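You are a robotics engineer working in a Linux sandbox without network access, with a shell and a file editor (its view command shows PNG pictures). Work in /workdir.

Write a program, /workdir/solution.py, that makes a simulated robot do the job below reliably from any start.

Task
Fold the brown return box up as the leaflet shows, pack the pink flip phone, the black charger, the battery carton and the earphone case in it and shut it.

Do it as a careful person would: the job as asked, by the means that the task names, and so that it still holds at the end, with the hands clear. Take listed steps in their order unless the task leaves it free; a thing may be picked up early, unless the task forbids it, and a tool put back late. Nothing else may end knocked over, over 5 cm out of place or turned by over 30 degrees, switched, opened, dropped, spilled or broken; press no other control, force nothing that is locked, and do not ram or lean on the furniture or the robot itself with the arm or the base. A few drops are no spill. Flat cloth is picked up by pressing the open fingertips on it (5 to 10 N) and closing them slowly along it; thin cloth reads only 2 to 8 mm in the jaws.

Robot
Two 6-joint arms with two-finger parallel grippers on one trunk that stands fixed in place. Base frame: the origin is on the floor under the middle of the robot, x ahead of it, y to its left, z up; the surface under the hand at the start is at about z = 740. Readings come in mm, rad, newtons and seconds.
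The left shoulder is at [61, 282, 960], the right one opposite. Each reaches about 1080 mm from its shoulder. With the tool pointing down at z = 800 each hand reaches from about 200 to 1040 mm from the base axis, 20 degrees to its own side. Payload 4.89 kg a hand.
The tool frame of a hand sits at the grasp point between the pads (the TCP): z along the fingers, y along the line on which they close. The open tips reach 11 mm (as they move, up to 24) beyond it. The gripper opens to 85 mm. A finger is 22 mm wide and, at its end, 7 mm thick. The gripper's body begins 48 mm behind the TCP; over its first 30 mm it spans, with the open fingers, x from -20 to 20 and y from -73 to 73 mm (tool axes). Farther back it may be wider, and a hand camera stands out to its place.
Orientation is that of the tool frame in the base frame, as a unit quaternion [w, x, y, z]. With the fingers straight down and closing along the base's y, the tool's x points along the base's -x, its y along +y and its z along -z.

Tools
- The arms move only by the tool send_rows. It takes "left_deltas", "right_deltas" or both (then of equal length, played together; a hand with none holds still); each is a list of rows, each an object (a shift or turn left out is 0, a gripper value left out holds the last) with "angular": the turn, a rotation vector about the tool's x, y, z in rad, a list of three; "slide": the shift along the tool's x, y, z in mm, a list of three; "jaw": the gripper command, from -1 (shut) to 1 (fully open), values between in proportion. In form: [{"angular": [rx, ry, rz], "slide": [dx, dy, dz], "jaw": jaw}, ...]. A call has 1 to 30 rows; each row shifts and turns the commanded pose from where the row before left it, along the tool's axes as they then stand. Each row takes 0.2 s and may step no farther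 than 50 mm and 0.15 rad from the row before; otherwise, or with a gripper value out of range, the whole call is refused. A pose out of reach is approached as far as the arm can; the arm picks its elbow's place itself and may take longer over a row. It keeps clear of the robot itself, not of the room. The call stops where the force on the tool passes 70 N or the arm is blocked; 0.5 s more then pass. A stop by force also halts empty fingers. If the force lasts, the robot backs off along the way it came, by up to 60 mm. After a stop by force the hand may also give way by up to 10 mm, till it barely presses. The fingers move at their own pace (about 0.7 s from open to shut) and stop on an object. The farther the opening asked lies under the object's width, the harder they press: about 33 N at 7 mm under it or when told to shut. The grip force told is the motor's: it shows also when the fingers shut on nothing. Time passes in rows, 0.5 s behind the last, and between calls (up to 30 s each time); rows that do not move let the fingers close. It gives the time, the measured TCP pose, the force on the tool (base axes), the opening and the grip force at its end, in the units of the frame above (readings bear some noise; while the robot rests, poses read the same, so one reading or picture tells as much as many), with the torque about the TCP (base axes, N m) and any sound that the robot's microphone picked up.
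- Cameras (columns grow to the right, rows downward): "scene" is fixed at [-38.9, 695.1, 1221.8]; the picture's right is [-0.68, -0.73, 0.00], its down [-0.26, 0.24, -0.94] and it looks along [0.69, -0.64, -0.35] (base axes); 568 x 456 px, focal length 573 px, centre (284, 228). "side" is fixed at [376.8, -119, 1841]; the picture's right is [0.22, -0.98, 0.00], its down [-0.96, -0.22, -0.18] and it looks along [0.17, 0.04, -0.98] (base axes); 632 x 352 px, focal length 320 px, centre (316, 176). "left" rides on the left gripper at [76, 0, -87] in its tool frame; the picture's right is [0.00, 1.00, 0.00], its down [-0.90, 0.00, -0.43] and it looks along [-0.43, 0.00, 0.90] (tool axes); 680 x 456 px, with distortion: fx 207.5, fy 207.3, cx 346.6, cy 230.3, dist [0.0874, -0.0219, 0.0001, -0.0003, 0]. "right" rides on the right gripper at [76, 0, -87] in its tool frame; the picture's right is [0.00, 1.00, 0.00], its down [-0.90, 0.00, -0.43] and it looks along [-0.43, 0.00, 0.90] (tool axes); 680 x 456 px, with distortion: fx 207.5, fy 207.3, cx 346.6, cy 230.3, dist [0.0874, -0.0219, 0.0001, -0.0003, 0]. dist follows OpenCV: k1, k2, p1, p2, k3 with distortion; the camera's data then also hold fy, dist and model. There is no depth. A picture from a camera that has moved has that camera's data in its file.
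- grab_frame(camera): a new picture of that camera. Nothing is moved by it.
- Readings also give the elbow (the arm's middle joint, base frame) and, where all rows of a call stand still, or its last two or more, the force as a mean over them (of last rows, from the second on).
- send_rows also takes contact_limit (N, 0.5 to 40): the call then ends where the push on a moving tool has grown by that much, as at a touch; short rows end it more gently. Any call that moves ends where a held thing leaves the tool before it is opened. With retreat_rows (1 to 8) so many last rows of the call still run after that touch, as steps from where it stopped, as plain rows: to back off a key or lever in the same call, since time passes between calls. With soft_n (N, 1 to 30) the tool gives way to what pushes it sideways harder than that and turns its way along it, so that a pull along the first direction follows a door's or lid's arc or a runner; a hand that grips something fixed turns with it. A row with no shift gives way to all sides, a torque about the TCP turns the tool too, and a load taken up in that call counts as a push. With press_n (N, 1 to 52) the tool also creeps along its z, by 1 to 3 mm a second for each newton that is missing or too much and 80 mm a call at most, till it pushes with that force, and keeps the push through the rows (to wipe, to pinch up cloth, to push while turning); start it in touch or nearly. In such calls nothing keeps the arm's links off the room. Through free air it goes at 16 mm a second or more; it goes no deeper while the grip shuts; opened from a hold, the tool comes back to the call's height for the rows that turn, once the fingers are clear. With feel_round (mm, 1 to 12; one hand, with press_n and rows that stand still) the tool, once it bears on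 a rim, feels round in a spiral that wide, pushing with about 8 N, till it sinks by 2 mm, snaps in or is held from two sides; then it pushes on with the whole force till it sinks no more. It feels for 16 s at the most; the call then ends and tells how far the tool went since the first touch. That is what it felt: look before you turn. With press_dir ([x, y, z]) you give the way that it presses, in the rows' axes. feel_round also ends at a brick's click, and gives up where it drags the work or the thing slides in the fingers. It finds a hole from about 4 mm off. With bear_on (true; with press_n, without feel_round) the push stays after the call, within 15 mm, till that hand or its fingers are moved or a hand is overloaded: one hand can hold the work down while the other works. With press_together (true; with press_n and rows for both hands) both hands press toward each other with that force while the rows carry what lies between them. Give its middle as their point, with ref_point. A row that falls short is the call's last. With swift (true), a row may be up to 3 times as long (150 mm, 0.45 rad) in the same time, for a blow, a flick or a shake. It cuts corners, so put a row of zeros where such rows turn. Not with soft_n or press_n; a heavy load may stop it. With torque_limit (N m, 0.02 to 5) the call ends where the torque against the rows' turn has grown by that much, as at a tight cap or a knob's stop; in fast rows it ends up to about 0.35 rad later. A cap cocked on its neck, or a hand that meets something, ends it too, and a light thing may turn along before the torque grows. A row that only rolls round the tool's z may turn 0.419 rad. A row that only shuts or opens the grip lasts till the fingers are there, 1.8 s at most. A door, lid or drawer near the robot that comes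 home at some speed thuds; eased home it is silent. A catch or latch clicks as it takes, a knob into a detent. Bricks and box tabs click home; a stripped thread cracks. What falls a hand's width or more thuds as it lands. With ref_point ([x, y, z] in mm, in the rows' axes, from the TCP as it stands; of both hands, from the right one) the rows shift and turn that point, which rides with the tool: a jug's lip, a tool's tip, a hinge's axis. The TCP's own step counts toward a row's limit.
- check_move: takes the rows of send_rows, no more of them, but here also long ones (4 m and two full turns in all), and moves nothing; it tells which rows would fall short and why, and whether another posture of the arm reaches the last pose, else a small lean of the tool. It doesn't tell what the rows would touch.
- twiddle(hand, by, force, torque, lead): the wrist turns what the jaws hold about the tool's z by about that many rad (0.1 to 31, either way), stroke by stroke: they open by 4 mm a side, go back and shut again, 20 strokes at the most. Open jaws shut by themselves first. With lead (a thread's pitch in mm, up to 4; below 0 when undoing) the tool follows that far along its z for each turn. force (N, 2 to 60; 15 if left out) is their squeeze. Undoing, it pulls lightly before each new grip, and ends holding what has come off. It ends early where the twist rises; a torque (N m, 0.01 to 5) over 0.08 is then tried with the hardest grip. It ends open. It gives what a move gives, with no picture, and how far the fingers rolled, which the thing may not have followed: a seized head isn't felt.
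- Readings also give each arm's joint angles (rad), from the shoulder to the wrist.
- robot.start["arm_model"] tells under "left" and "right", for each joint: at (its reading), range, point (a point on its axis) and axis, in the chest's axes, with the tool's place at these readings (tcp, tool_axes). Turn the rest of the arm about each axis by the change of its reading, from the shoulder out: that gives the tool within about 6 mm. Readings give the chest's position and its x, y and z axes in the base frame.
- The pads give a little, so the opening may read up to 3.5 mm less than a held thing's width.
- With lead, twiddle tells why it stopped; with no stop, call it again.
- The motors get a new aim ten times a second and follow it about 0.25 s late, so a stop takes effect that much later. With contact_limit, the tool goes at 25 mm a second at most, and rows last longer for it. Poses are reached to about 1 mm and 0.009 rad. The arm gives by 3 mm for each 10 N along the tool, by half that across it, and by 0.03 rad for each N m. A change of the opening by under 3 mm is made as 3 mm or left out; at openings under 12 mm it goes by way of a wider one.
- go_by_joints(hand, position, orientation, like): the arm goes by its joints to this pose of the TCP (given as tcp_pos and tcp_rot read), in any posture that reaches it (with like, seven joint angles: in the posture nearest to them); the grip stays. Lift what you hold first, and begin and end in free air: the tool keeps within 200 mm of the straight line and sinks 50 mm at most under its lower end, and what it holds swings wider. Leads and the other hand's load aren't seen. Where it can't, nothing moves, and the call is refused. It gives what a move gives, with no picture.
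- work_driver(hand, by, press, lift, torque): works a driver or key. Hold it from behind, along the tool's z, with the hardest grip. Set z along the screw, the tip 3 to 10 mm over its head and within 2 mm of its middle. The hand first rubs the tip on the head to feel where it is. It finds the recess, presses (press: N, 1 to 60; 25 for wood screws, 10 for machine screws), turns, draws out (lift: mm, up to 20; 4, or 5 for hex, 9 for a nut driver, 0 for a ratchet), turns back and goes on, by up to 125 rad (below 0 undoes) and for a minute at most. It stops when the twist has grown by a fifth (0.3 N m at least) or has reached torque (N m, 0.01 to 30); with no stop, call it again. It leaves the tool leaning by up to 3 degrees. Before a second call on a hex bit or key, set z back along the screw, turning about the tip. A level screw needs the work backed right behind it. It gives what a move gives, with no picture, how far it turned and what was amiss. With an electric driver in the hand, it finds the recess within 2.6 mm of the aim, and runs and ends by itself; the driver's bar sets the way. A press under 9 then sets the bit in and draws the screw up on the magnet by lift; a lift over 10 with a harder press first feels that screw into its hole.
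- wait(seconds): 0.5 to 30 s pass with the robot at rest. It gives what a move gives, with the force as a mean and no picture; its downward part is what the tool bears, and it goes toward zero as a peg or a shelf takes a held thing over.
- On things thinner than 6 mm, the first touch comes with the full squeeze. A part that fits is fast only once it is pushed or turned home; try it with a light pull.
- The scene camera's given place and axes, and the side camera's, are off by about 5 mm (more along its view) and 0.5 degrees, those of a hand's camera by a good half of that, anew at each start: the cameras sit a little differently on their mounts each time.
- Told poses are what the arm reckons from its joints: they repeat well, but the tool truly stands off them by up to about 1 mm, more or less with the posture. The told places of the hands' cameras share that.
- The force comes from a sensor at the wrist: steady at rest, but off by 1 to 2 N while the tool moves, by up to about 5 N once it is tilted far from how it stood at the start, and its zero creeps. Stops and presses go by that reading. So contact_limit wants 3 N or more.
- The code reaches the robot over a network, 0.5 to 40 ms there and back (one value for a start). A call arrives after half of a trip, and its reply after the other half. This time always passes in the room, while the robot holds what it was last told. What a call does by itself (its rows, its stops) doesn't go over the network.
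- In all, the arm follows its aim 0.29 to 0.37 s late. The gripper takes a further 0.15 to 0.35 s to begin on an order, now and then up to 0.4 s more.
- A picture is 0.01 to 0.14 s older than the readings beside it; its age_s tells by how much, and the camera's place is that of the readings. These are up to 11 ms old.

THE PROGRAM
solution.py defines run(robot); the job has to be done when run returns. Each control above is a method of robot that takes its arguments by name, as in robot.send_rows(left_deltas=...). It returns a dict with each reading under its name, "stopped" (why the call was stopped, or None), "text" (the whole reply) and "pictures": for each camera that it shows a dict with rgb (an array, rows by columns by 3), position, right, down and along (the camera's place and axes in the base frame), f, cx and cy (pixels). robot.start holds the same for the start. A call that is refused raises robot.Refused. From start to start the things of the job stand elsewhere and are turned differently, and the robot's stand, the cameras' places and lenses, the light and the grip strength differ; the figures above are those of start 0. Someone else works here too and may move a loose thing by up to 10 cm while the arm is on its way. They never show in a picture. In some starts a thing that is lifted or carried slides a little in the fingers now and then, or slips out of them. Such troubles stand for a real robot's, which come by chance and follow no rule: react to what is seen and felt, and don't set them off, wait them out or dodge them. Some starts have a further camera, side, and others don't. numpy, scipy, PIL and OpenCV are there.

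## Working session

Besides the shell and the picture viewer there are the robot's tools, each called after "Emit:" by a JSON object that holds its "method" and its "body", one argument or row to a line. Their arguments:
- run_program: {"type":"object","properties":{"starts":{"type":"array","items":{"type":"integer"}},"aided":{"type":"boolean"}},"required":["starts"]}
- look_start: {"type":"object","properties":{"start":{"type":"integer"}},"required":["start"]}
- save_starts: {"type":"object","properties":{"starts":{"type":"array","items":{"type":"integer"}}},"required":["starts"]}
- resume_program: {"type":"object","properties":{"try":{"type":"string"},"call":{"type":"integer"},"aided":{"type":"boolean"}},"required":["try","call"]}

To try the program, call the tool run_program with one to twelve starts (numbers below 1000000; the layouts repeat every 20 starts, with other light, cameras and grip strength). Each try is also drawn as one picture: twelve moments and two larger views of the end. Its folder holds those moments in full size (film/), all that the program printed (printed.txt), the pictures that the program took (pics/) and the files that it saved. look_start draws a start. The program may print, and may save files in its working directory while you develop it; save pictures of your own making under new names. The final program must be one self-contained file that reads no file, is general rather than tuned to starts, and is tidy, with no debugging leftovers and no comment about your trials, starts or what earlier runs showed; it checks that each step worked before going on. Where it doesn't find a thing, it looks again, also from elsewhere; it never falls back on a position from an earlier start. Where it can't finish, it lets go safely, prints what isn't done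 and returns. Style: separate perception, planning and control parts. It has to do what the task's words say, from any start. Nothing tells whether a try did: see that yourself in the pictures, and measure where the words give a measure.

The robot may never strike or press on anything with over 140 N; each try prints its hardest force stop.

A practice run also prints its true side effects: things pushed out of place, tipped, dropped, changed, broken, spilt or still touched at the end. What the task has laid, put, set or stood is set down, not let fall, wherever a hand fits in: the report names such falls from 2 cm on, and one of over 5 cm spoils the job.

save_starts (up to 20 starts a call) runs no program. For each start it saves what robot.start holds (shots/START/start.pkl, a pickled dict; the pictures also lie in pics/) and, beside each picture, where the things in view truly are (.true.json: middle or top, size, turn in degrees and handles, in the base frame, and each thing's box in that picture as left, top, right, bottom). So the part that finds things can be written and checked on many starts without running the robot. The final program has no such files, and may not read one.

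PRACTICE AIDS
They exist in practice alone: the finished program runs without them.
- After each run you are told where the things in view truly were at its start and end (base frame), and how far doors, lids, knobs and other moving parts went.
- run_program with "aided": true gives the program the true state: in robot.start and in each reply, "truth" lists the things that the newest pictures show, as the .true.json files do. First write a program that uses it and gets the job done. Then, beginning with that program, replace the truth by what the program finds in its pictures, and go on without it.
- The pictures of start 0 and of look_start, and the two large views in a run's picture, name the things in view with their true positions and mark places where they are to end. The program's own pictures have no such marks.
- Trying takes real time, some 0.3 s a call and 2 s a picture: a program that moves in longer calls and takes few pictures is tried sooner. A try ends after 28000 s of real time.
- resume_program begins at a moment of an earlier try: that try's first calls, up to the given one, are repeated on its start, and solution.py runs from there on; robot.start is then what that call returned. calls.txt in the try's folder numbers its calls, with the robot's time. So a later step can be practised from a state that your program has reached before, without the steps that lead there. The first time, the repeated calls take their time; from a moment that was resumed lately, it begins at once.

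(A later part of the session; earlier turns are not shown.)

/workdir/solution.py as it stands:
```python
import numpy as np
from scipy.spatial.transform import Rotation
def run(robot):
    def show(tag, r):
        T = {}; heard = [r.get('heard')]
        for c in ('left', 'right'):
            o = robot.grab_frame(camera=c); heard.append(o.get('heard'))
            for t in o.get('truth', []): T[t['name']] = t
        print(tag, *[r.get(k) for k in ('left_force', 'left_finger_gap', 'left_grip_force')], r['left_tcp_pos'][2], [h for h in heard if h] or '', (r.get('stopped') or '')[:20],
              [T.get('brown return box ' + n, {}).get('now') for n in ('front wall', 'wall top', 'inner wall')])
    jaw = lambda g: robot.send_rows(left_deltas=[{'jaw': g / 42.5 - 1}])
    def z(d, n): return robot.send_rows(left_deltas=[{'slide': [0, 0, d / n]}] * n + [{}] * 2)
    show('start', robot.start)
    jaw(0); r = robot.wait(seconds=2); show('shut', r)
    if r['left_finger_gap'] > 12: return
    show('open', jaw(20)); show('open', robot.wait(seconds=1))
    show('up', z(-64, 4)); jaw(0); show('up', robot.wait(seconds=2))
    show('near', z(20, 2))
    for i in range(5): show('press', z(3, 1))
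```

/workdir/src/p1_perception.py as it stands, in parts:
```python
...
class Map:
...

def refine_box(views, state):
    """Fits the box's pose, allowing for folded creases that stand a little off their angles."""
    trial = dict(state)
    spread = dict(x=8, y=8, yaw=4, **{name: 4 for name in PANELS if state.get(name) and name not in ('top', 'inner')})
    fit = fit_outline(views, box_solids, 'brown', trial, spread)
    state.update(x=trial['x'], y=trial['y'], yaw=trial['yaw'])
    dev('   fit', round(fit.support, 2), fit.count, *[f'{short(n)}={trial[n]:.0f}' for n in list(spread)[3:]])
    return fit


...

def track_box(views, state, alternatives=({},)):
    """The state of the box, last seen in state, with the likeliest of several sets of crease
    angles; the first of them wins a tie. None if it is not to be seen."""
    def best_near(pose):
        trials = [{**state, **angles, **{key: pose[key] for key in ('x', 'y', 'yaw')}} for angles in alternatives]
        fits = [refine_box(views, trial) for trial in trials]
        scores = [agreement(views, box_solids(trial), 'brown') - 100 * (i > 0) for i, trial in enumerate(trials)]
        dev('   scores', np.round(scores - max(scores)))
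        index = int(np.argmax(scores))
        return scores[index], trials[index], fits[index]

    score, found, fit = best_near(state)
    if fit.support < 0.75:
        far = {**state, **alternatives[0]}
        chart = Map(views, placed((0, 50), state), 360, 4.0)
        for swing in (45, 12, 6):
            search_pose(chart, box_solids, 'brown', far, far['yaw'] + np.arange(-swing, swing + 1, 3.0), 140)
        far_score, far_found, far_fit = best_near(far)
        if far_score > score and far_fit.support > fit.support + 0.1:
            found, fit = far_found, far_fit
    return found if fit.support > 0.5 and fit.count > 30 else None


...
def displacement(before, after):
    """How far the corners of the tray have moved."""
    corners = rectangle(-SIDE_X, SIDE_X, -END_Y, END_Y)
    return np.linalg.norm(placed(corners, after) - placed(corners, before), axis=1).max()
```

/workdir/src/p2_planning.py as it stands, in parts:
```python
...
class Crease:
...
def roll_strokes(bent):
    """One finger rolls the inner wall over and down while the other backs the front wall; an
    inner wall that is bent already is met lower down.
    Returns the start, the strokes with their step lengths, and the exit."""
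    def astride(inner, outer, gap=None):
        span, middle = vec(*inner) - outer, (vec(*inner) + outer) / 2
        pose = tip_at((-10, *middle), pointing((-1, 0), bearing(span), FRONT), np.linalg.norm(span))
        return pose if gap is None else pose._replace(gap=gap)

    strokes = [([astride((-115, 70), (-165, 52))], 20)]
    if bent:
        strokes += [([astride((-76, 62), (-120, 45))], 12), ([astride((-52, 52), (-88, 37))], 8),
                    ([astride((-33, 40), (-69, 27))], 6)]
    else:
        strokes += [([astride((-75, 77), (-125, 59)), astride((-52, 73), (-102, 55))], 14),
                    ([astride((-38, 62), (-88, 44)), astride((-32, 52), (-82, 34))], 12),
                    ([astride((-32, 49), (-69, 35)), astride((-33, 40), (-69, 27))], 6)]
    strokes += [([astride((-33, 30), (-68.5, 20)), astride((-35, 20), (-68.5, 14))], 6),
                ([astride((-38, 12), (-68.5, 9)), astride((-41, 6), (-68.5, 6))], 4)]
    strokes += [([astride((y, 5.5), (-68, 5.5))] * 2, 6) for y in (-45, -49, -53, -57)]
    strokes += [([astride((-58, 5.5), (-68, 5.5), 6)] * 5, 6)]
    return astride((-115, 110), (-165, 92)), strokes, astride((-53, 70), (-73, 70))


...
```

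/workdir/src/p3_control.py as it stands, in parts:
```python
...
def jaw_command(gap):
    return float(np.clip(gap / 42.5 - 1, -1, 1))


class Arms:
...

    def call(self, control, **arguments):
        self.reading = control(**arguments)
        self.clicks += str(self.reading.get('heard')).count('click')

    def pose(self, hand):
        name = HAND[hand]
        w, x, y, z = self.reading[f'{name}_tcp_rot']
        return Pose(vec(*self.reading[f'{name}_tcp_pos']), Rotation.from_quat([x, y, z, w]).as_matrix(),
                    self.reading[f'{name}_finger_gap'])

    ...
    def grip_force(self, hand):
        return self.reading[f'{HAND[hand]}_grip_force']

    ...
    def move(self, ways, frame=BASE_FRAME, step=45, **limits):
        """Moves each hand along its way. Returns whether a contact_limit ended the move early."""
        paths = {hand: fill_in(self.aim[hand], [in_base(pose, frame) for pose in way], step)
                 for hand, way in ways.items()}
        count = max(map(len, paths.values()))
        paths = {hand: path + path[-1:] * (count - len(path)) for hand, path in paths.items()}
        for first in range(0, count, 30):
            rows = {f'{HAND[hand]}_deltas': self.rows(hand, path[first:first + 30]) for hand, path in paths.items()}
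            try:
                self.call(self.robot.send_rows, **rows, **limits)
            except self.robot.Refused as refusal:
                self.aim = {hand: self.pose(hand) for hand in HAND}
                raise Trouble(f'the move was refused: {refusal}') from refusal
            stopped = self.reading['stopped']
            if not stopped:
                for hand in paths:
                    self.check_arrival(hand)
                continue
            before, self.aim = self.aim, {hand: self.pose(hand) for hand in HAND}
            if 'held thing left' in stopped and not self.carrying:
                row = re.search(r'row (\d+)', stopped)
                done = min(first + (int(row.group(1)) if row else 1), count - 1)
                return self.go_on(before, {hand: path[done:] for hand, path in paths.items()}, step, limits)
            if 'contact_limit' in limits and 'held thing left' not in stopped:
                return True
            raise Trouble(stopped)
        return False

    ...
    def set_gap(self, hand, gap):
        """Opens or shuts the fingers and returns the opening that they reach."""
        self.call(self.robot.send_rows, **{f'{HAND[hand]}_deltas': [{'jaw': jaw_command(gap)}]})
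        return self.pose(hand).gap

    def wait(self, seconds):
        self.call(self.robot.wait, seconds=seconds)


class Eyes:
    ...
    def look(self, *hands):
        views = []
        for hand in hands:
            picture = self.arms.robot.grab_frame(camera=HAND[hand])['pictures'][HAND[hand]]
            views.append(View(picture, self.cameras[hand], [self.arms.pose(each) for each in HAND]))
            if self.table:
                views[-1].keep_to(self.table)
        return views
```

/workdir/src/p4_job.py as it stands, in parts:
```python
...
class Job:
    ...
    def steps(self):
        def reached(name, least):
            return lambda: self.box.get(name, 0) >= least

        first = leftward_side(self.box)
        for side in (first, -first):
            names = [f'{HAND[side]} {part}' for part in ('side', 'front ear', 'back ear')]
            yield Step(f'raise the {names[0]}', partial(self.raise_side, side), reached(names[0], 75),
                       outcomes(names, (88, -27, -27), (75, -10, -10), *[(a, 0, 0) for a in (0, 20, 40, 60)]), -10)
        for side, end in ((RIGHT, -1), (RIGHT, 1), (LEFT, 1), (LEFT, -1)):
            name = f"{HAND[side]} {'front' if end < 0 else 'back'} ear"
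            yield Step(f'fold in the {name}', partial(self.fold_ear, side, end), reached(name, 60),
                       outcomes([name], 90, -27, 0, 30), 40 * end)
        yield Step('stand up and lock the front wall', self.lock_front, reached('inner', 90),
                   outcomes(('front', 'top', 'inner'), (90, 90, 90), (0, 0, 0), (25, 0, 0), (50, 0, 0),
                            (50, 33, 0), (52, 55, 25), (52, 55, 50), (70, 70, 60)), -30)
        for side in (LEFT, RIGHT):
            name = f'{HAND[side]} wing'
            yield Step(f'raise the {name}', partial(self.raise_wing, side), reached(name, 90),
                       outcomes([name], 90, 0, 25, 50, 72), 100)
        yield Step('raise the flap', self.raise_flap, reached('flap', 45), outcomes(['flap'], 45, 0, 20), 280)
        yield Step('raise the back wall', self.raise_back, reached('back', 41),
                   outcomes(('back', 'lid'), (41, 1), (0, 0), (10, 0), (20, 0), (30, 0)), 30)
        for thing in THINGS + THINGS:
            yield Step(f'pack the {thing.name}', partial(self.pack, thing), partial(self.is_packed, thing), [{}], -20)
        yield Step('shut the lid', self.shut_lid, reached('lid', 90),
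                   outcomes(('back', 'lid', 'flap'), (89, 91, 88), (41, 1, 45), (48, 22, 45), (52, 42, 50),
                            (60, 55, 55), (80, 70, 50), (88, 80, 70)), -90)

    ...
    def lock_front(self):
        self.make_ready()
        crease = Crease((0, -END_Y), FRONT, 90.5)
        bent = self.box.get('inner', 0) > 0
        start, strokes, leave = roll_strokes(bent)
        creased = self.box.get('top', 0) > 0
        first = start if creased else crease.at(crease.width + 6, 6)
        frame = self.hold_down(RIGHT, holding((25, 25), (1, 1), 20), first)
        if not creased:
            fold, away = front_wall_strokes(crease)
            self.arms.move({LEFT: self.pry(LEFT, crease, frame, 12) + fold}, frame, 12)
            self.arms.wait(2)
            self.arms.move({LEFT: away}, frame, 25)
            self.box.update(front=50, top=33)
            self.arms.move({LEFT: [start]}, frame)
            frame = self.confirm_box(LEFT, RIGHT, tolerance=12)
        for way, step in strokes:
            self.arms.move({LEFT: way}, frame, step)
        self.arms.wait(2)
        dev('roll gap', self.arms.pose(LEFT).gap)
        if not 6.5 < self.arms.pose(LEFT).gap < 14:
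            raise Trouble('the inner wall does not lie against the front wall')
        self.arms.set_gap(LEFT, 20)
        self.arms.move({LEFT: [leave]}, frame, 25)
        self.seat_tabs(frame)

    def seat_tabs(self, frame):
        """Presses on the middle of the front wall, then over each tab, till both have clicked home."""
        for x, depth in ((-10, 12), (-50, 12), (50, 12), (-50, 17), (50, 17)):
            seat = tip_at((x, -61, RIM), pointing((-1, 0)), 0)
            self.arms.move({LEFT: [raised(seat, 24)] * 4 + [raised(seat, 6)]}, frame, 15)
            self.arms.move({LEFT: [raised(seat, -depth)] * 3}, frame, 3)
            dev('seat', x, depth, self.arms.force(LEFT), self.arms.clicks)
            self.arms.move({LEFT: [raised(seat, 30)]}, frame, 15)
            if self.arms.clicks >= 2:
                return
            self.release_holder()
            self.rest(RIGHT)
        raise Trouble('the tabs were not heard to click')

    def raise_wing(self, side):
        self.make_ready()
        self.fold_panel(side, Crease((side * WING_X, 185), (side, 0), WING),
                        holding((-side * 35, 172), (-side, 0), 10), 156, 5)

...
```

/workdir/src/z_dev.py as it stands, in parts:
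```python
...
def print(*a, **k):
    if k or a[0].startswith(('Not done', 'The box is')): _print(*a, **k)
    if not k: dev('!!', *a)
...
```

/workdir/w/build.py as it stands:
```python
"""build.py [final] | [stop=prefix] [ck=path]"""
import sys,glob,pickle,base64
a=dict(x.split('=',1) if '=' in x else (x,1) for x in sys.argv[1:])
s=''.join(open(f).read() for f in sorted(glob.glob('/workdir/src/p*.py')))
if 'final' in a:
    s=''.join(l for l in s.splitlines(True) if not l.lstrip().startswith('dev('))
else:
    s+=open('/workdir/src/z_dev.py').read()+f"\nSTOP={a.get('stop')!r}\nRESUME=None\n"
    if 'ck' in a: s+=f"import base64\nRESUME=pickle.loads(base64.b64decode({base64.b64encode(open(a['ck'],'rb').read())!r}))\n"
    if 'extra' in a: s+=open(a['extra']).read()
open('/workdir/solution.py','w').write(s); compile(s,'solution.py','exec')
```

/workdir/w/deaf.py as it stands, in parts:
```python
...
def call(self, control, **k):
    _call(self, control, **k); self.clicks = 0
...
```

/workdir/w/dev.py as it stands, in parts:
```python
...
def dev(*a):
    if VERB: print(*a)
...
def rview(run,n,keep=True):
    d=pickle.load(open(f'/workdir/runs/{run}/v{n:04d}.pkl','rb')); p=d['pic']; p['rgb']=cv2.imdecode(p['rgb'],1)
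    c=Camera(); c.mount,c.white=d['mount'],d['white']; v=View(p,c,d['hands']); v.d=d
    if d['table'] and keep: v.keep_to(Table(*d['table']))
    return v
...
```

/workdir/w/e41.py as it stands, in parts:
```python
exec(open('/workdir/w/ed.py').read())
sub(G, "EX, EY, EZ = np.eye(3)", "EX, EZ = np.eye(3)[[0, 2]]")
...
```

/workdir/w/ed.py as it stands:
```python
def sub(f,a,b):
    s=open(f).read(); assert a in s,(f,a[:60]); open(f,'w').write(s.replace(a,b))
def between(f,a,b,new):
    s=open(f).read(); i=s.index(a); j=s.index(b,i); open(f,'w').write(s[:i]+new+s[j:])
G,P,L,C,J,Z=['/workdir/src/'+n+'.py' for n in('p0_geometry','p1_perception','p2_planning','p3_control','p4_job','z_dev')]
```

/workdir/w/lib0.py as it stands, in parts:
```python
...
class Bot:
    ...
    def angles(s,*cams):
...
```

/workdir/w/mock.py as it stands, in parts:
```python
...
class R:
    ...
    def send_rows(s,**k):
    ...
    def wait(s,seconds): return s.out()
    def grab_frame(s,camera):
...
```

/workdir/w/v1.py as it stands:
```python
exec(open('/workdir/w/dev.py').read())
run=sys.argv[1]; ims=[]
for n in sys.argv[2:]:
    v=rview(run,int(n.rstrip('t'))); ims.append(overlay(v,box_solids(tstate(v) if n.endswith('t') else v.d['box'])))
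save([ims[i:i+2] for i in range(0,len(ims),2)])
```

```bash
cd /workdir && cat > w/e42.py <<'E'
exec(open('/workdir/w/ed.py').read())
sub(L, "strokes += [([astride((-58, 5.5), (-68, 5.5), 6)] * 5, 6)]", "strokes += [([astride((-58, 5.5), (-68, 5.5), 0)] * 5, 6)]")
sub(J, "if not 6.5 < self.arms.pose(LEFT).gap < 14:", "if not 6.5 < self.arms.pose(LEFT).gap < 11:")
sub(J, "dev('roll gap', self.arms.pose(LEFT).gap)", "dev('roll gap', self.arms.grip_force(LEFT), self.arms.pose(LEFT).gap)")
sub(J, """        yield Step('stand up and lock the front wall', self.lock_front, reached('inner', 90),
""", """        yield Step('stand up and lock the front wall', self.lock_front, self.is_locked,
""")
sub(J, """    def raise_wing(self, side):""", """    def is_locked(self):
        return self.box.get('inner', 0) >= 90 and self.arms.clicks >= 2

    def raise_wing(self, side):""")
sub(J, "((-10, 12), (-50, 12), (50, 12), (-50, 17), (50, 17))", "((-10, 12), (-50, 14), (50, 14))")
sub(C, """            picture = self.arms.robot.grab_frame(camera=HAND[hand])['pictures'][HAND[hand]]
""", """            picture = self.arms.listen(self.arms.robot.grab_frame(camera=HAND[hand]))['pictures'][HAND[hand]]
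""")
sub(C, """    def call(self, control, **arguments):
        self.reading = control(**arguments)
        self.clicks += str(self.reading.get('heard')).count('click')
""", """    def listen(self, reply):
        \"\"\"Counts the clicks that a reply tells of, and hands it on.\"\"\"
        self.clicks += str(reply.get('heard')).count('click')
        return reply
""")
sub(C, "self.call(self.robot.send_rows, **rows, **limits)", "self.reading = self.listen(self.robot.send_rows(**rows, **limits))")
sub(C, "self.call(self.robot.send_rows, **{f'{HAND[hand]}_deltas': [{'jaw': jaw_command(gap)}]})",
       "self.reading = self.listen(self.robot.send_rows(**{f'{HAND[hand]}_deltas': [{'jaw': jaw_command(gap)}]}))")
sub(C, "self.call(self.robot.wait, seconds=seconds)", "self.reading = self.listen(self.robot.wait(seconds=seconds))")
E
python3 w/e42.py && sed -n '10,45p' w/mock.py | cut -c1-200
```

```text
        a=Arms(s); s.p={h:a.pose(h) for h in HAND}; s.box=dict(zip(('x','y','yaw'),map(float,L[0]))); s.th={t.name:dict(x=p[0],y=p[1],yaw=p[2],z=0) for t,p in zip(THINGS,L[2])}; s.held={}
    def out(s):
        for h,n in HAND.items():
            p=s.p[h]; q=Rotation.from_matrix(p.axes).as_quat(); g=p.gap; J=G['JOB']
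            if J and h==LEFT and 5<g<7: g=9.5
            if h in s.held: g=GRIPS[s.held[h][0]][0].width-1
            s.r.update({n+'_tcp_pos':p.tcp,n+'_tcp_rot':[q[3],*q[:3]],n+'_finger_gap':max(g,1.5),n+'_force':[0,0,30*(J.holder==h)],n+'_grip_force':20*(h in s.held)})
        return dict(s.r)
    def send_rows(s,**k):
        for h,n in HAND.items():
            for r in k.get(n+'_deltas',[]):
                p=s.p[h]; sl=vec(*r.get('slide',(0,0,0))); an=vec(*r.get('angular',(0,0,0))); assert np.linalg.norm(sl)<=50 and np.linalg.norm(an)<=.15,(sl,an)
                s.p[h]=p=Pose(p.tcp+p.axes@sl,p.axes@Rotation.from_rotvec(an).as_matrix(),(r['jaw']+1)*42.5 if 'jaw' in r else p.gap)
                assert abs(wrist_spin(h,p))<176
                if h in s.held:
                    nme,st,g=s.held[h]; sw=p.axes@g.axes.T; o=p.tcp+sw@(vec(st['x'],st['y'],740+st['z'])-g.tcp)
                    s.th[nme]=dict(x=o[0],y=o[1],z=o[2]-740,yaw=st['yaw']+bearing(sw[:,0]))
                    if p.gap>GRIPS[nme][0].width: s.th[nme]['z']=max(0,s.th[nme]['z']); del s.held[h]
                else:
                    for nme,st in s.th.items():
                        if np.linalg.norm(p.tcp-vec(st['x'],st['y'],768))<15 and p.gap<GRIPS[nme][0].width: s.held[h]=(nme,st,p)
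        s.r['t']+=.5+.2*max(len(v) for v in k.values() if isinstance(v,list)); return s.out()
    def wait(s,seconds): return s.out()
    def grab_frame(s,camera):
        h=LEFT if camera=='left' else RIGHT; p=s.p[h]; A=np.array([[0,1,0],[-.903,0,-.43],[-.43,0,.903]])@p.axes.T
        pic=dict(position=p.tcp+p.axes@vec(76,0,-87),right=A[0],down=A[1],along=A[2],f=207.,fy=207.,cx=340.,cy=228.,dist=np.zeros(5),rgb=np.full((456,680,3),170,np.uint8))
        v=View(pic,Camera(),[]); im=np.full((456,680,3),50,np.uint8); v.clear[:]=1; v.keep_to(Table(L[1]-3,-400,460)); im[v.clear>0]=170
        J=G['JOB']
        if J.box and J.box.get('left side',0)+J.box.get('right side',0)>0: s.box.update(J.box)
        s.box.update(EXP); im[silhouette(v,box_solids(s.box))>0]=(153,129,102)
        for t,c in zip(THINGS,((158,99,126),(50,50,50),(34,66,136),(48,110,119))):
            st=s.th[t.name]; im[silhouette(v,t.solids(st))>0]=c
            for x,y,z,a,b in t.marks: im[silhouette(v,[(Prism(rectangle(x-a,x+a,y-b,y+b),z,z),*flat_frame(st['x'],st['y'],st['yaw'],st['z']))])>0]=95
        pic['rgb']=im; return dict(s.out(),pictures={camera:pic})
EXP={}; _rv=Job.review
def rv(self,step):
```

```bash
cd /workdir && python3 - <<'E'
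exec(open('/workdir/w/ed.py').read())
sub('/workdir/w/mock.py', "if J and h==LEFT and 5<g<7: g=9.5", "if J and h==LEFT and g<1 and p.tcp[2]<772 and J.box.get('top')==33: g=9.5; J.arms.clicks=2")
E
python3 w/build.py && python3 w/mock.py 0 | tail -3 && python3 w/build.py "stop=raise the left wing"
```

```text
Not done: stand up and lock the front wall; raise the left wing; raise the right wing; raise the flap; raise the back wall; pack the pink flip phone; pack the black charger; pack the battery carton; pack the earphone case; shut the lid
318 calls 417 s
cpu 8.232945203781128
```

Emit:
{"method": "run_program", "body": {
  "starts": [8816,1367,7302],
  "aided": true
}}

```text
start 8816: the program ran to its end; ended at 699 s after 407 calls; force stops 0; side effects: none; picture: runs/044_start8816/film.png
truly, at the start (base frame, mm): brown return box middle [612.0, 42.0, 741.0], turned -145.0 degrees; pink flip phone middle [463.0, 335.0, 749.0], turned -178.0 degrees; brown return box inside top [613.0, 41.0, 743.0], turned -145.0 degrees; black charger middle [632.0, 309.0, 751.0], turned -10.0 degrees; battery carton middle [420.0, -152.0, 748.0], turned 139.0 degrees; earphone case middle [528.0, -170.0, 750.0], turned -76.0 degrees; brown return box right lid wing middle [628.0, -159.0, 741.0], turned to 0.0 degrees (shut 90.0, open 0.0); brown return box right back ear middle [570.0, -94.0, 741.0], turned to 0.0 degrees (shut 90.0, open 0.0); brown return box lid middle [710.0, -98.0, 741.0], turned to -0.0 degrees (shut 90.0, open 0.0); brown return box back wall middle [663.0, -30.0, 741.0], turned to -0.0 degrees (shut 90.0, open 0.0); brown return box lid flap middle [756.0, -162.0, 741.0], turned to 0.0 degrees (shut 90.0, open 0.0);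 brown return box right side middle [519.0, -23.0, 741.0], turned to 0.0 degrees (shut 90.0, open 0.0); brown return box left front ear middle [652.0, 181.0, 741.0], turned to -0.0 degrees (shut 90.0, open 0.0); brown return box left lid wing middle [796.0, -41.0, 741.0], turned to 0.0 degrees (shut 90.0, open 0.0); brown return box inner wall middle [533.0, 155.0, 741.0], turned to 0.0 degrees (shut 90.0, open 0.0); brown return box left back ear middle [755.0, 36.0, 741.0], turned to 0.0 degrees (shut 90.0, open 0.0)
truly, at the end (base frame, mm): brown return box middle [521.0, 46.0, 742.0], turned -90.0 degrees; pink flip phone middle [463.0, 335.0, 749.0], turned -178.0 degrees; brown return box inside top [522.0, 46.0, 743.0], turned -90.0 degrees; black charger middle [632.0, 309.0, 751.0], turned -10.0 degrees; battery carton middle [445.0, -254.0, 748.0], turned 138.0 degrees; earphone case middle [534.0, -268.0, 750.0], turned -76.0 degrees; ferrite rod middle [584.0, -635.0, 754.0], turned -90.0 degrees; blue charging lead middle [656.0, 635.0, 742.0]; square speaker middle [711.0, -629.0, 777.0], turned -90.0 degrees; brown return box left side middle [521.0, 139.0, 763.0], turned to 86.3 degrees (shut 90.0, open 0.0); brown return box left front ear middle [459.0, 112.0, 765.0], turned to 91.5 degrees (shut 90.0, open 0.0); brown return box left back ear middle [584.0, 114.0, 764.0], turned to 90.7 degrees (shut 90.0, open 0.0); blue pin plug middle [750.0, 609.0, 744.0], turned -90.0 degrees; radio parts board middle [620.0, -727.0, 757.0], turned -90.0 degrees; amplifier board middle [704.0, -713.0, 783.0], turned -90.0 degrees; blue wide plug middle [746.0, 661.0, 744.0], turned -90.0 degrees
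truly, parts that move: brown return box right lid wing turns from 90 (shut) to 0 (open) degrees: 0 at the start, 0 to 0.1 on the way, 0.1 at the end; brown return box right back ear turns from 90 (shut) to 0 (open) degrees: 0 at the start, -55.2 to 168.1 on the way, 90.6 at the end; brown return box lid turns from 90 (shut) to 0 (open) degrees: -0 at the start, -0 to 0.1 on the way, -0 at the end; brown return box back wall turns from 90 (shut) to 0 (open) degrees: -0 at the start, -0 to 0.3 on the way, -0 at the end; brown return box lid flap turns from 90 (shut) to 0 (open) degrees: 0 at the start, 0 to 0 on the way, 0 at the end; brown return box right side turns from 90 (shut) to 0 (open) degrees: 0 at the start, 0 to 153.7 on the way, 87.4 at the end; brown return box left front ear turns from 90 (shut) to 0 (open) degrees: -0 at the start, -62.4 to 169.5 on the way, 91.5 at the end; brown return box left lid wing turns from 90 (shut) to 0 (open) degrees: 0 at the start, 0 to 0 on the way, 0 at the end
Not done: stand up and lock the front wall; raise the left wing; raise the right wing; raise the flap; raise the back wall; pack the pink flip phone; pack the black charger; pack the battery carton; pack the earphone case; shut the lid
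407 calls 699 s

start 1367: the program ran to its end; ended at 330 s after 207 calls; force stops 0; side effects: none; picture: runs/044_start1367/film.png
truly, at the start (base frame, mm): brown return box middle [483.0, 20.0, 741.0], turned -103.0 degrees; pink flip phone middle [528.0, 238.0, 749.0], turned -12.0 degrees; brown return box inside top [484.0, 20.0, 743.0], turned -103.0 degrees; black charger middle [732.0, 280.0, 751.0], turned 31.0 degrees; battery carton middle [540.0, -180.0, 748.0], turned -65.0 degrees; earphone case middle [557.0, -273.0, 750.0], turned 143.0 degrees; leaflet middle [894.0, 301.0, 873.0], turned -90.0 degrees; brown return box right back ear middle [542.0, -110.0, 741.0], turned to 0.0 degrees (shut 90.0, open 0.0); brown return box right lid wing middle [629.0, -120.0, 741.0], turned to 0.0 degrees (shut 90.0, open 0.0); brown return box right side middle [457.0, -90.0, 741.0], turned to 0.0 degrees (shut 90.0, open 0.0); brown return box lid middle [650.0, -19.0, 741.0], turned to -0.0 degrees (shut 90.0, open 0.0); brown return box back wall middle [569.0, 0.0, 741.0], turned to -0.0 degrees (shut 90.0, open 0.0); blue pin plug middle [700.0, 609.0, 744.0], turned -90.0 degrees; brown return box lid flap middle [726.0, -37.0, 741.0], turned to 0.0 degrees (shut 90.0, open 0.0); brown return box right front ear middle [369.0, -69.0, 741.0], turned to -0.0 degrees (shut 90.0, open 0.0); brown return box left back ear middle [594.0, 110.0, 741.0], turned to 0.0 degrees (shut 90.0, open 0.0)
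truly, at the end (base frame, mm): brown return box middle [461.0, 21.0, 742.0], turned -90.0 degrees; pink flip phone middle [528.0, 238.0, 749.0], turned -12.0 degrees; brown return box inside top [463.0, 21.0, 743.0], turned -90.0 degrees; black charger middle [732.0, 280.0, 751.0], turned 31.0 degrees; battery carton middle [540.0, -180.0, 748.0], turned -65.0 degrees; earphone case middle [557.0, -273.0, 750.0], turned 143.0 degrees; ferrite rod middle [534.0, -635.0, 754.0], turned -90.0 degrees; square speaker middle [661.0, -629.0, 777.0], turned -90.0 degrees; blue charging lead middle [606.0, 635.0, 742.0]; blue pin plug middle [700.0, 609.0, 744.0], turned -90.0 degrees; brown return box left side middle [461.0, 113.0, 763.0], turned to 89.1 degrees (shut 90.0, open 0.0); amplifier board middle [654.0, -713.0, 783.0], turned -90.0 degrees; radio parts board middle [570.0, -727.0, 757.0], turned -90.0 degrees; blue wide plug middle [696.0, 661.0, 744.0], turned -90.0 degrees; brown return box left back ear middle [524.0, 88.0, 763.0], turned to 90.6 degrees (shut 90.0, open 0.0); brown return box left front ear middle [397.0, 85.0, 763.0], turned to 89.5 degrees (shut 90.0, open 0.0)
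truly, parts that move: brown return box right back ear turns from 90 (shut) to 0 (open) degrees: 0 at the start, -45.5 to 168.4 on the way, 90.2 at the end; brown return box right lid wing turns from 90 (shut) to 0 (open) degrees: 0 at the start, 0 to 0 on the way, 0 at the end; brown return box right side turns from 90 (shut) to 0 (open) degrees: 0 at the start, 0 to 150.9 on the way, 89.1 at the end; brown return box lid turns from 90 (shut) to 0 (open) degrees: -0 at the start, -0 to 0.2 on the way, 0.1 at the end; brown return box back wall turns from 90 (shut) to 0 (open) degrees: -0 at the start, -0.2 to -0 on the way, 0 at the end; brown return box lid flap turns from 90 (shut) to 0 (open) degrees: 0 at the start, 0 to 0 on the way, -0 at the end; brown return box right front ear turns from 90 (shut) to 0 (open) degrees: -0 at the start, -45.6 to 168.9 on the way, 89.5 at the end; brown return box left back ear turns from 90 (shut) to 0 (open) degrees: 0 at the start, -51 to 168.5 on the way, 90.6 at the end
Not done: raise the left wing; raise the right wing; raise the flap; raise the back wall; pack the pink flip phone; pack the black charger; pack the battery carton; pack the earphone case; shut the lid
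207 calls 330 s

start 7302: the program ran to its end; ended at 363 s after 222 calls; force stops 0; side effects: none; picture: runs/044_start7302/film.png
truly, at the start (base frame, mm): brown return box middle [643.0, -77.0, 741.0], turned -105.0 degrees; pink flip phone middle [764.0, 265.0, 749.0], turned 132.0 degrees; brown return box inside top [644.0, -78.0, 743.0], turned -105.0 degrees; black charger middle [699.0, 158.0, 751.0], turned 164.0 degrees; battery carton middle [586.0, -261.0, 748.0], turned 131.0 degrees; earphone case middle [667.0, -282.0, 750.0], turned -67.0 degrees; brown return box left front ear middle [585.0, 55.0, 741.0], turned to -0.0 degrees (shut 90.0, open 0.0); brown return box left side middle [672.0, 32.0, 741.0], turned to 0.0 degrees (shut 90.0, open 0.0); brown return box right side middle [613.0, -187.0, 741.0], turned to 0.0 degrees (shut 90.0, open 0.0); brown return box right front ear middle [526.0, -163.0, 741.0], turned to -0.0 degrees (shut 90.0, open 0.0); brown return box right back ear middle [697.0, -209.0, 741.0], turned to 0.0 degrees (shut 90.0, open 0.0); brown return box left back ear middle [757.0, 9.0, 741.0], turned to 0.0 degrees (shut 90.0, open 0.0); brown return box front wall middle [557.0, -54.0, 741.0], turned to -0.0 degrees (shut 90.0, open 0.0); brown return box wall top middle [533.0, -48.0, 741.0], turned to -0.0 degrees (shut 90.0, open 0.0); brown return box inner wall middle [510.0, -41.0, 741.0], turned to 0.0 degrees (shut 90.0, open 0.0); brown return box right lid wing middle [783.0, -222.0, 741.0], turned to 0.0 degrees (shut 90.0, open 0.0)
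truly, at the end (base frame, mm): brown return box middle [556.0, -69.0, 742.0], turned -90.0 degrees; pink flip phone middle [764.0, 265.0, 749.0], turned 132.0 degrees; brown return box inside top [558.0, -69.0, 743.0], turned -90.0 degrees; black charger middle [699.0, 158.0, 751.0], turned 164.0 degrees; battery carton middle [568.0, -299.0, 748.0], turned 130.0 degrees; earphone case middle [672.0, -314.0, 750.0], turned -67.0 degrees; blue charging lead middle [706.0, 535.0, 742.0]; brown return box right side middle [556.0, -161.0, 763.0], turned to 89.2 degrees (shut 90.0, open 0.0); brown return box right front ear middle [493.0, -133.0, 763.0], turned to 89.5 degrees (shut 90.0, open 0.0); brown return box right back ear middle [619.0, -137.0, 763.0], turned to 91.1 degrees (shut 90.0, open 0.0); yellow charging lead middle [706.0, 645.0, 742.0]; blue pin plug middle [800.0, 509.0, 744.0], turned -90.0 degrees; ferrite rod middle [634.0, -735.0, 754.0], turned -90.0 degrees; brown return box wall top middle [493.0, -69.0, 785.0], turned to 89.9 degrees (shut 90.0, open 0.0); blue wide plug middle [796.0, 561.0, 744.0], turned -90.0 degrees; brown return box front wall middle [489.0, -69.0, 763.0], turned to 89.3 degrees (shut 90.0, open 0.0)
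truly, parts that move: brown return box left front ear turns from 90 (shut) to 0 (open) degrees: -0 at the start, -57.7 to 169.1 on the way, 89.5 at the end; brown return box left side turns from 90 (shut) to 0 (open) degrees: 0 at the start, 0 to 154.2 on the way, 89.2 at the end; brown return box right side turns from 90 (shut) to 0 (open) degrees: 0 at the start, 0 to 152.5 on the way, 89.2 at the end; brown return box right front ear turns from 90 (shut) to 0 (open) degrees: -0 at the start, -51.2 to 170.4 on the way, 89.5 at the end; brown return box right back ear turns from 90 (shut) to 0 (open) degrees: 0 at the start, -51.1 to 169.3 on the way, 91.1 at the end; brown return box left back ear turns from 90 (shut) to 0 (open) degrees: 0 at the start, -57.7 to 169.2 on the way, 91.2 at the end; brown return box front wall turns from 90 (shut) to 0 (open) degrees: -0 at the start, -0 to 90.7 on the way, 89.3 at the end; brown return box wall top turns from 90 (shut) to 0 (open) degrees: -0 at the start, -0.1 to 98.4 on the way, 89.9 at the end
Not done: raise the left wing; raise the right wing; raise the flap; raise the back wall; pack the pink flip phone; pack the black charger; pack the battery carton; pack the earphone case; shut the lid
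222 calls 363 s
```

```bash
cd /workdir && for s in 8816 1367 7302; do echo "-- $s"; awk '/== stand up/,0' runs/044_start$s/log.txt | grep -E 'edge|lift|roll|seat|!!|wait|inspect' | sed -E "s/ +/ /g; s/r:\[.*//; s/ls=.*//; s/\('err', array//" | cut -c1-120; done
```

```text
-- 8816
[196 305s] edge 5.5 [ 0.5 -2.2 -0.4] 2.2
[197 308s] lift False 7.6
[199 311s] edge 8.5 [-0.5 -8.8 0.5] 8.8
[200 314s] lift True 7.2
 #202 wait l:[-0.3 0.2 -0.1] g0.0 
 #218 wait l:[ 0.5 0.1 -0.1] g0.0 
[218 348s] roll gap 31.5 0.0
[218 348s] !! stand up and lock the front wall: the inner wall does not lie against the front wall
[224 358s] inspect [508.1 43.7 -89.7] ([0.1, 0.7, 0.3])) 
[233 374s] edge 5.5 [-0.1 0. -0.2] -0.0
[234 376s] lift False 5.2
[236 380s] edge 8.5 [ 0.5 -6.6 -0.7] 6.6
[237 382s] lift True 7.5
 #239 wait l:[-0.2 -0.1 -0.3] g0.0 
 #255 wait l:[ 0.5 -0.2 -0.7] g0.0 
[255 416s] roll gap 29.0 0.0
[255 416s] !! stand up and lock the front wall: the inner wall does not lie against the front wall
[261 426s] inspect [511.2 44.7 -89.9] ([0.2, 0.7, 0.1])) 
[270 442s] edge 5.5 [-1.1 -2.7 0.1] 2.7
[271 444s] lift False 8.1
[273 448s] edge 8.5 [ 1.1 -7.3 0. ] 7.3
[274 450s] lift True 7.7
 #276 wait l:[-0.1 -0.1 -0.3] g0.0 
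 #292 wait l:[ 0.5 -0.1 -0.2] g0.0 
[292 484s] roll gap 30.2 0.0
[292 484s] !! stand up and lock the front wall: the inner wall does not lie against the front wall
[298 494s] inspect [513.7 44.7 -89.9] ([-0.3, 0.7, 0.1])) 
[307 509s] edge 5.5 [-0.1 0.1 -0.3] -0.1
[308 512s] lift False 3.9
[310 515s] edge 8.5 [ 0.4 -4.6 -0.2] 4.6
[311 518s] lift True 6.7
 #313 wait l:[-0.3 -0.4 -0.5] g0.0 
 #329 wait l:[ 0.9 -0.2 -0.1] g0.0 
[329 552s] roll gap 29.2 0.0
[329 552s] !! stand up and lock the front wall: the inner wall does not lie against the front wall
[335 562s] inspect [516.2 45.5 -90.2] ([ 0.2, 0.5, -0.2])) 
[344 577s] edge 5.5 [ 0.1 -0.4 0.1] 0.4
[345 580s] lift False 7.7
[347 583s] edge 8.5 [ 0.3 -7.4 0.3] 7.4
[348 586s] lift True 7.0
 #350 wait l:[0.5 0.2 0.1] g0.0 
 #366 wait l:[ 0.5 -0.3 -0.1] g0.0 
[366 620s] roll gap 29.0 0.0
[366 620s] !! stand up and lock the front wall: the inner wall does not lie against the front wall
[372 631s] inspect [518.4 45.9 -90.4] ([ 0.4, 0.9, -0.4])) 
[381 646s] edge 5.5 [ 0.2 0.1 -0.1] -0.1
[382 648s] lift False 5.1
[384 652s] edge 8.5 [-0.9 -6. -0.2] 6.0
[385 655s] lift True 7.8
 #387 wait l:[ 0.5 -0.3 -0.1] g0.0 
 #403 wait l:[ 0.5 -0.4 -0.2] g0.0 
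[403 688s] roll gap 29.1 0.0
[403 688s] !! stand up and lock the front wall: the inner wall does not lie against the front wall
[407 699s] !! Not done: stand up and lock the front wall; raise the left wing; raise the right wing; raise the flap; rai
-- 1367
[149 228s] edge 5.5 [ -2.7 -12.7 1.8] 12.7
[150 231s] lift False 10.0
[152 234s] edge 5.2 [-0.4 -9.2 0.8] 9.2
[153 236s] lift True 9.5
 #155 wait l:[0.3 0.3 4.5] g0.0 
 #171 wait l:[ 6.4 -0.5 4. ] g17.9 
[171 268s] roll gap 12.9 17.9
[171 268s] !! stand up and lock the front wall: the inner wall does not lie against the front wall
[178 280s] inspect [460.3 21. -89.8] ([ 0.3, -0. , 0.2])) fr=52/52 to=55/55 in=50/50 
 #196 wait l:[ 2.8 -1.4 2.3] g9.1 
[196 311s] roll gap 14.0 9.1
[200 317s] seat -10 12 [-3.6 7.1 29.7] 2
[206 326s] inspect [460.4 21.5 -89.9] ([-0.6, 0.5, 0.1])) fr=90/89 to=90/89 in=90/90 
[207 330s] !! Not done: raise the left wing; raise the right wing; raise the flap; raise the back wall; pack the pink fl
-- 7302
[187 296s] edge 5.5 [ -0.1 -11.1 2. ] 11.1
[188 298s] lift False 11.1
[190 302s] edge 5.9 [ -0.5 -11.5 0.7] 11.5
[191 305s] lift True 9.5
 #193 wait l:[-0.2 -0.4 4.5] g0.0 
 #211 wait l:[-3.1 0.3 1.3] g9.1 
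[211 342s] roll gap 18.9 9.1
[215 350s] seat -10 12 [-2.8 6.3 27.2] 2
[221 358s] inspect [555.3 -69.5 -90.4] ([-0.7, -0.5, -0.4])) fr=90/89 to=90/90 in=90/89 
[222 363s] !! Not done: raise the left wing; raise the right wing; raise the flap; raise the back wall; pack the pink fl
```

```bash
cd /workdir && awk '/== stand up/,0' runs/044_start8816/log.txt | grep -vE '   fit|scores' | sed -n '2,24p' | sed -E "s/ +/ /g; s/ls=.*//; s/\('err', array//" | cut -c1-120; echo; awk '/== raise the left side/,/== fold in/' runs/044_start8816/log.txt | grep -E 'edge|lift' | sed -E 's/ +/ /g'; echo; for d in runs/034* runs/035*; do echo -n "$(basename $d): "; awk '/== stand up/,/== raise the left wing/' $d/log.txt | grep -E ' edge | lift ' | awk '{printf "%s %s:%s ",$3,$4,$NF}'; echo; done
```

```text
 #188 send l:[ 0.1 0.2 -0.5] g0.0 r:[ 0.5 -0.2 0.8] g40.1 
 #189 send l:[ 0.4 0.4 -0.4] g0.0 r:[ 0.8 -0.3 1.3] g40.1 
 #190 send l:[ 0.3 0.1 -0.6] g0.0 r:[0.5 0. 0.8] g40.1 
 #191 send l:[ 0.3 0.4 -0.6] g0.0 r:[-4.4 -0.2 31. ] g41.5 
[193 300s] confirm_box [501.4 42.7 -89.7] ([-4.6, -0.3, 0.3])) 
 #194 send l:[-0.2 -0.1 0. ] g0.0 r:[-3.8 -0.2 31.2] g41.5 
 #195 send l:[-0.1 0. -0.1] g0.0 r:[-4.1 -0.4 31.2] g41.5 
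 #196 send l:[-2.2 -0.5 -0.4] g0.0 r:[-3.8 -0.3 30.8] g41.5 
[196 305s] edge 5.5 [ 0.5 -2.2 -0.4] 2.2
 #197 send l:[-7.6 2. -0.8] g0.0 r:[-2.1 -0.5 30.7] g41.5 
[197 308s] lift False 7.6
 #198 send l:[-0.1 0. -0.2] g0.0 r:[-2.1 -0.5 30.7] g41.5 
 #199 send l:[-8.8 0.5 0.5] g0.0 r:[-1.8 -0.8 30.4] g41.5 
[199 311s] edge 8.5 [-0.5 -8.8 0.5] 8.8
 #200 send l:[-7.2 0.7 -0.4] g0.0 r:[-0.3 -1.7 30. ] g41.5 
[200 314s] lift True 7.2
 #201 send l:[-0.3 0.2 -0.3] g0.0 r:[-1.1 -1.3 30.6] g41.5 
 #202 wait l:[-0.3 0.2 -0.1] g0.0 r:[-0.8 -1.4 30.5] g41.5 
 #203 send l:[-0.4 -0.1 -0.5] g0.0 r:[-0.6 -1.6 29.9] g41.5 
 #204 send l:[ 0.7 -0.6 0. ] g52.7 r:[-1.1 -1.6 30.3] g41.5 
[206 327s] confirm_box [508.7 43.1 -89.9] ([0.7, 0.1, 0.1])) fr=50/0 to=33/-0 
 #207 send l:[ 0.4 -0.3 0.6] g52.7 r:[-1.2 -1.1 30.7] g41.5 
 #208 send l:[ 0.3 -0.1 0.3] g52.7 r:[-1.1 -1.6 30.4] g41.5 

[65 84s] edge 5.5 [-13.8 0.2 -0.4] 13.8
[66 86s] lift False 13.0
[68 90s] edge 5.6 [-14. -0.2 0.2] 14.0
[69 92s] lift True 0.1
[71 96s] edge 5.6 [-14.3 0. 0.2] 14.3
[72 99s] lift False 13.3
[74 102s] edge 5.5 [-14.3 3. -0.2] 14.3
[75 105s] lift True 13.1
[107 156s] edge 5.5 [17.8 -0.3 4.3] 17.8
[108 159s] lift False 12.6
[110 162s] edge 4.5 [13.7 0.2 3.6] 13.7
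[111 165s] lift True 15.4

034_start56: edge 5.5:9.0 lift False:9.7 edge 6.7:9.5 lift True:8.6 
034_start62: edge 5.5:12.5 lift False:10.6 edge 5.3:10.2 lift True:9.2 
034_start63: edge 5.5:11.4 lift False:9.4 edge 5.7:8.3 lift True:10.4 
034_start64: edge 5.5:9.4 lift False:6.7 edge 6.5:7.9 lift True:8.9 
034_start65: edge 5.5:9.6 lift False:8.1 edge 6.5:9.2 lift True:7.5 
034_start68: edge 5.5:11.6 lift False:10.0 edge 5.7:8.5 lift True:9.7 
034_start70: 
034_start78: edge 5.5:9.8 lift False:8.8 edge 6.4:10.1 lift True:9.0 
035_start109: edge 5.5:10.4 lift False:8.9 edge 6.1:9.7 lift True:9.2 
035_start110: edge 5.5:8.5 lift False:9.5 edge 6.9:9.0 lift True:8.9 
035_start111: edge 5.5:6.7 lift False:7.3 edge 7.6:9.5 lift True:9.4 
035_start112: edge 5.5:9.8 lift False:8.1 edge 6.4:9.9 lift True:6.9 
035_start113: edge 5.5:11.9 lift False:9.7 edge 5.5:9.7 lift True:8.5 
035_start115: edge 5.5:11.8 lift False:10.6 edge 5.6:9.5 lift True:9.2 
035_start117: edge 5.5:3.3 lift False:10.1 edge 8.5:8.7 lift True:9.5 
035_start119: edge 5.5:7.6 lift False:7.4 edge 7.3:9.1 lift True:9.2 
```

```bash
cd /workdir && cat > w/cb.py <<'E'
import re,glob,numpy as np,collections,sys
S=collections.defaultdict(list)
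for f in sorted(sum((glob.glob(f'/workdir/runs/{p}_*/log.txt') for p in sys.argv[1:]),[])):
    step=None; prev=None; k=0
    for l in open(f):
        if ' == ' in l: step=l.split('== ')[1].strip(); k=0
        m=re.search(r'(inspect|confirm_box|find_everything) \[([^\]]*)\] \(.err., array\(\[([^\]]*)\]',l)
        if not m: continue
        est=np.array(m[2].split(),float); err=np.array(m[3].split(','),float)
        if m[1]=='confirm_box' and prev is not None:
            S[step+(' 2' if k else '')].append((*err,*(prev-(est-err)))); k+=1
        else: k=0
        prev=est
np.set_printoptions(precision=1,suppress=True,floatmode='fixed')
for s,v in S.items():
    v=np.array(v); print(f'{s[-22:]:22s}',len(v),'new mean',v[:,:2].mean(0),'max',abs(v[:,:3]).max(0),'| old mean',v[:,3:5].mean(0),'max',abs(v[:,3:]).max(0))
E
python3 w/cb.py 033 034 035 044; python3 w/v1.py 044_start8816 192 193
```

```text
raise the left side    26 new mean [-0.3 -0.0] max [1.6 0.8 0.6] | old mean [-0.3 -0.0] max [1.5 1.2 0.6]
raise the right side   50 new mean [0.2 0.1] max [1.6 1.3 0.6] | old mean [-0.3  0.1] max [1.6 1.1 0.5]
in the right front ear 25 new mean [ 0.0 -0.3] max [1.7 1.3 0.5] | old mean [-0.6  0.2] max [1.5 1.7 0.4]
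 in the right back ear 25 new mean [-0.1 -0.3] max [1.4 1.5 0.6] | old mean [ 0.2 -0.1] max [1.4 1.5 0.6]
d in the left back ear 25 new mean [0.2 0.1] max [1.4 0.8 0.4] | old mean [-0.6  0.2] max [1.3 1.4 0.6]
 in the left front ear 25 new mean [0.6 0.2] max [1.6 0.9 0.4] | old mean [-0.5 -0.2] max [1.1 1.3 0.4]
nd lock the front wall 33 new mean [-1.3  0.0] max [5.4 1.1 0.4] | old mean [0.1 0.3] max [1.7 1.7 0.4]
 lock the front wall 2 31 new mean [-0.4  0.1] max [2.2 0.9 0.5] | old mean [-4.1 -0.3] max [7.4 1.1 0.8]
raise the left wing    25 new mean [-0.6 -0.2] max [1.6 1.0 0.4] | old mean [-0.7 -0.0] max [2.2 1.6 0.5]
raise the right wing   26 new mean [0.4 0.1] max [1.5 1.6 0.8] | old mean [ 0.0 -0.3] max [1.4 1.5 0.6]
raise the flap         22 new mean [ 0.1 -0.0] max [0.9 1.3 0.7] | old mean [-0.2 -0.1] max [1.3 0.8 0.7]
raise the back wall    22 new mean [0.3 0.1] max [1.6 1.1 0.7] | old mean [ 0.2 -0.1] max [2.2 1.7 0.5]
shut the lid           28 new mean [-0.1 -0.1] max [1.4 1.2 0.7] | old mean [-0.7 -0.4] max [1.6 1.1 0.5]
```

View /workdir/w/a.png

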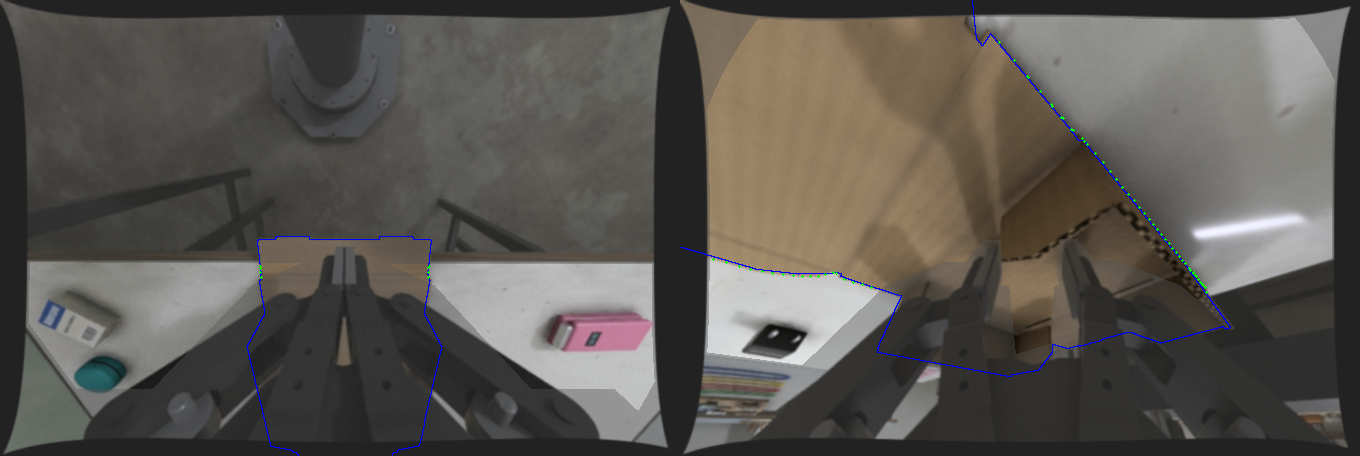

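```bash
cd /workdir && grep -n "def rview" -A9 w/dev.py | cut -c1-220; python3 - <<'E'
exec(open('/workdir/w/ed.py').read())
sub(P, """def refine_box(views, state):
    \"\"\"Fits the box's pose, allowing for folded creases that stand a little off their angles.\"\"\"
    trial = dict(state)
    spread = dict(x=8, y=8, yaw=4, **{name: 4 for name in PANELS if state.get(name) and name not in ('top', 'inner')})
""", """def refine_box(views, state, doubt=8.0):
    \"\"\"Fits the box's pose, which is known to about doubt mm, allowing for folded creases that stand
    a little off their angles.\"\"\"
    trial = dict(state)
    spread = dict(x=doubt, y=doubt, yaw=4)
    spread.update({name: 4 for name in PANELS if state.get(name) and name not in ('top', 'inner')})
""")
sub(P, "def track_box(views, state, alternatives=({},)):", "def track_box(views, state, alternatives=({},), doubt=8.0):")
sub(P, "    def best_near(pose):", "    def best_near(pose, within):")
sub(P, "fits = [refine_box(views, trial) for trial in trials]", "fits = [refine_box(views, trial, within) for trial in trials]")
sub(P, "score, found, fit = best_near(state)", "score, found, fit = best_near(state, doubt)")
sub(P, "far_score, far_found, far_fit = best_near(far)", "far_score, far_found, far_fit = best_near(far, 8.0)")
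E
cat > w/cb2.py <<'E'
exec(open('/workdir/w/dev.py').read())
import re,glob,collections
from multiprocessing import Pool
def one(f):
    run=f.split('/')[-2]; step=None; k=0; out=[]; L=open(f).read().split('\n')
    for i,l in enumerate(L):
        if ' == ' in l: step=l.split('== ')[1].strip()
        if ' inspect ' in l: k=0
        m=re.match(r'\[(\d+) \d+s\] confirm_box',l)
        if not m: continue
        n=int(m[1]); vs=[rview(run,j) for j in (n-1,n) if os.path.exists(f'/workdir/runs/{run}/v{j:04d}.pkl')]
        b=vs[-1].d['box']; t=vs[-1].d['truth']['brown return box']; r=[]
        for d in (8,2,1):
            s=track_box(vs,dict(b),doubt=d); r.append(np.hypot(s['x']-t['centre'][0],s['y']-t['centre'][1]) if s else 99)
        for sh in ((12,0),(0,12),(30,20)):
            o=dict(b,x=b['x']+sh[0],y=b['y']+sh[1]); s=track_box(vs,o,doubt=1); r.append(float(not s or displacement(o,s)>6))
        out.append((step+(' 2' if k else ''),r)); k+=1
    return out
import os
fs=sorted(glob.glob('/workdir/runs/03[45]_*/log.txt')+glob.glob('/workdir/runs/044_*/log.txt'))
S=collections.defaultdict(list)
with Pool(min(8,os.cpu_count())) as p:
    for o in p.map(one,fs):
        for s,r in o: S[s].append(r)
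np.set_printoptions(precision=2,suppress=True,floatmode='fixed')
for s,v in S.items(): v=np.array(v); print(f'{s[-22:]:22s}',len(v),'mean',v[:,:3].mean(0),'max',v[:,:3].max(0),'detect',v[:,3:].mean(0))
E
nproc; time python3 w/cb2.py
```

```text
22:def rview(run,n,keep=True):
23-    d=pickle.load(open(f'/workdir/runs/{run}/v{n:04d}.pkl','rb')); p=d['pic']; p['rgb']=cv2.imdecode(p['rgb'],1)
24-    c=Camera(); c.mount,c.white=d['mount'],d['white']; v=View(p,c,d['hands']); v.d=d
25-    if d['table'] and keep: v.keep_to(Table(*d['table']))
26-    return v
27-def tstate(v):
28-    T=v.d['truth']; t=T['brown return box']; st=dict(x=t['centre'][0],y=t['centre'][1],yaw=t['yaw'])
29-    for n in PANELS: st[n]=T.get('brown return box '+TN.get(n,n),{}).get('now',0)
30-    return st
2
raise the left side    18 mean [0.72 0.72 0.71] max [1.14 1.13 1.09] detect [1.00 1.00 1.00]
raise the right side   36 mean [0.74 0.70 0.63] max [1.60 1.42 1.22] detect [0.97 1.00 1.00]
in the right front ear 18 mean [0.83 0.78 0.76] max [2.01 1.65 1.49] detect [0.67 1.00 1.00]
 in the right back ear 18 mean [0.73 0.70 0.68] max [1.56 1.58 1.60] detect [1.00 1.00 1.00]
d in the left back ear 18 mean [0.64 0.59 0.61] max [1.39 1.17 1.08] detect [1.00 1.00 1.00]
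 in the left front ear 18 mean [0.83 0.67 0.54] max [1.44 1.22 0.95] detect [0.22 1.00 1.00]
nd lock the front wall 25 mean [2.18 0.64 0.57] max [5.45 2.00 1.93] detect [0.20 1.00 1.00]
 lock the front wall 2 23 mean [1.04 1.71 7.59] max [ 2.16  3.18 99.00] detect [0.17 1.00 1.00]
raise the left wing    15 mean [0.92 0.92 0.91] max [1.65 1.65 1.67] detect [1.00 1.00 1.00]
raise the right wing   15 mean [0.78 0.73 0.67] max [2.16 1.61 1.36] detect [0.47 1.00 1.00]
raise the flap         15 mean [0.56 0.55 0.51] max [1.31 1.24 1.11] detect [1.00 1.00 1.00]
raise the back wall    15 mean [0.75 0.74 0.74] max [1.89 1.89 1.87] detect [1.00 1.00 1.00]
shut the lid           15 mean [0.88 0.86 0.80] max [1.50 1.52 1.43] detect [0.00 0.20 1.00]
real	1m36.455s
user	2m56.550s
sys	0m0.632s
```

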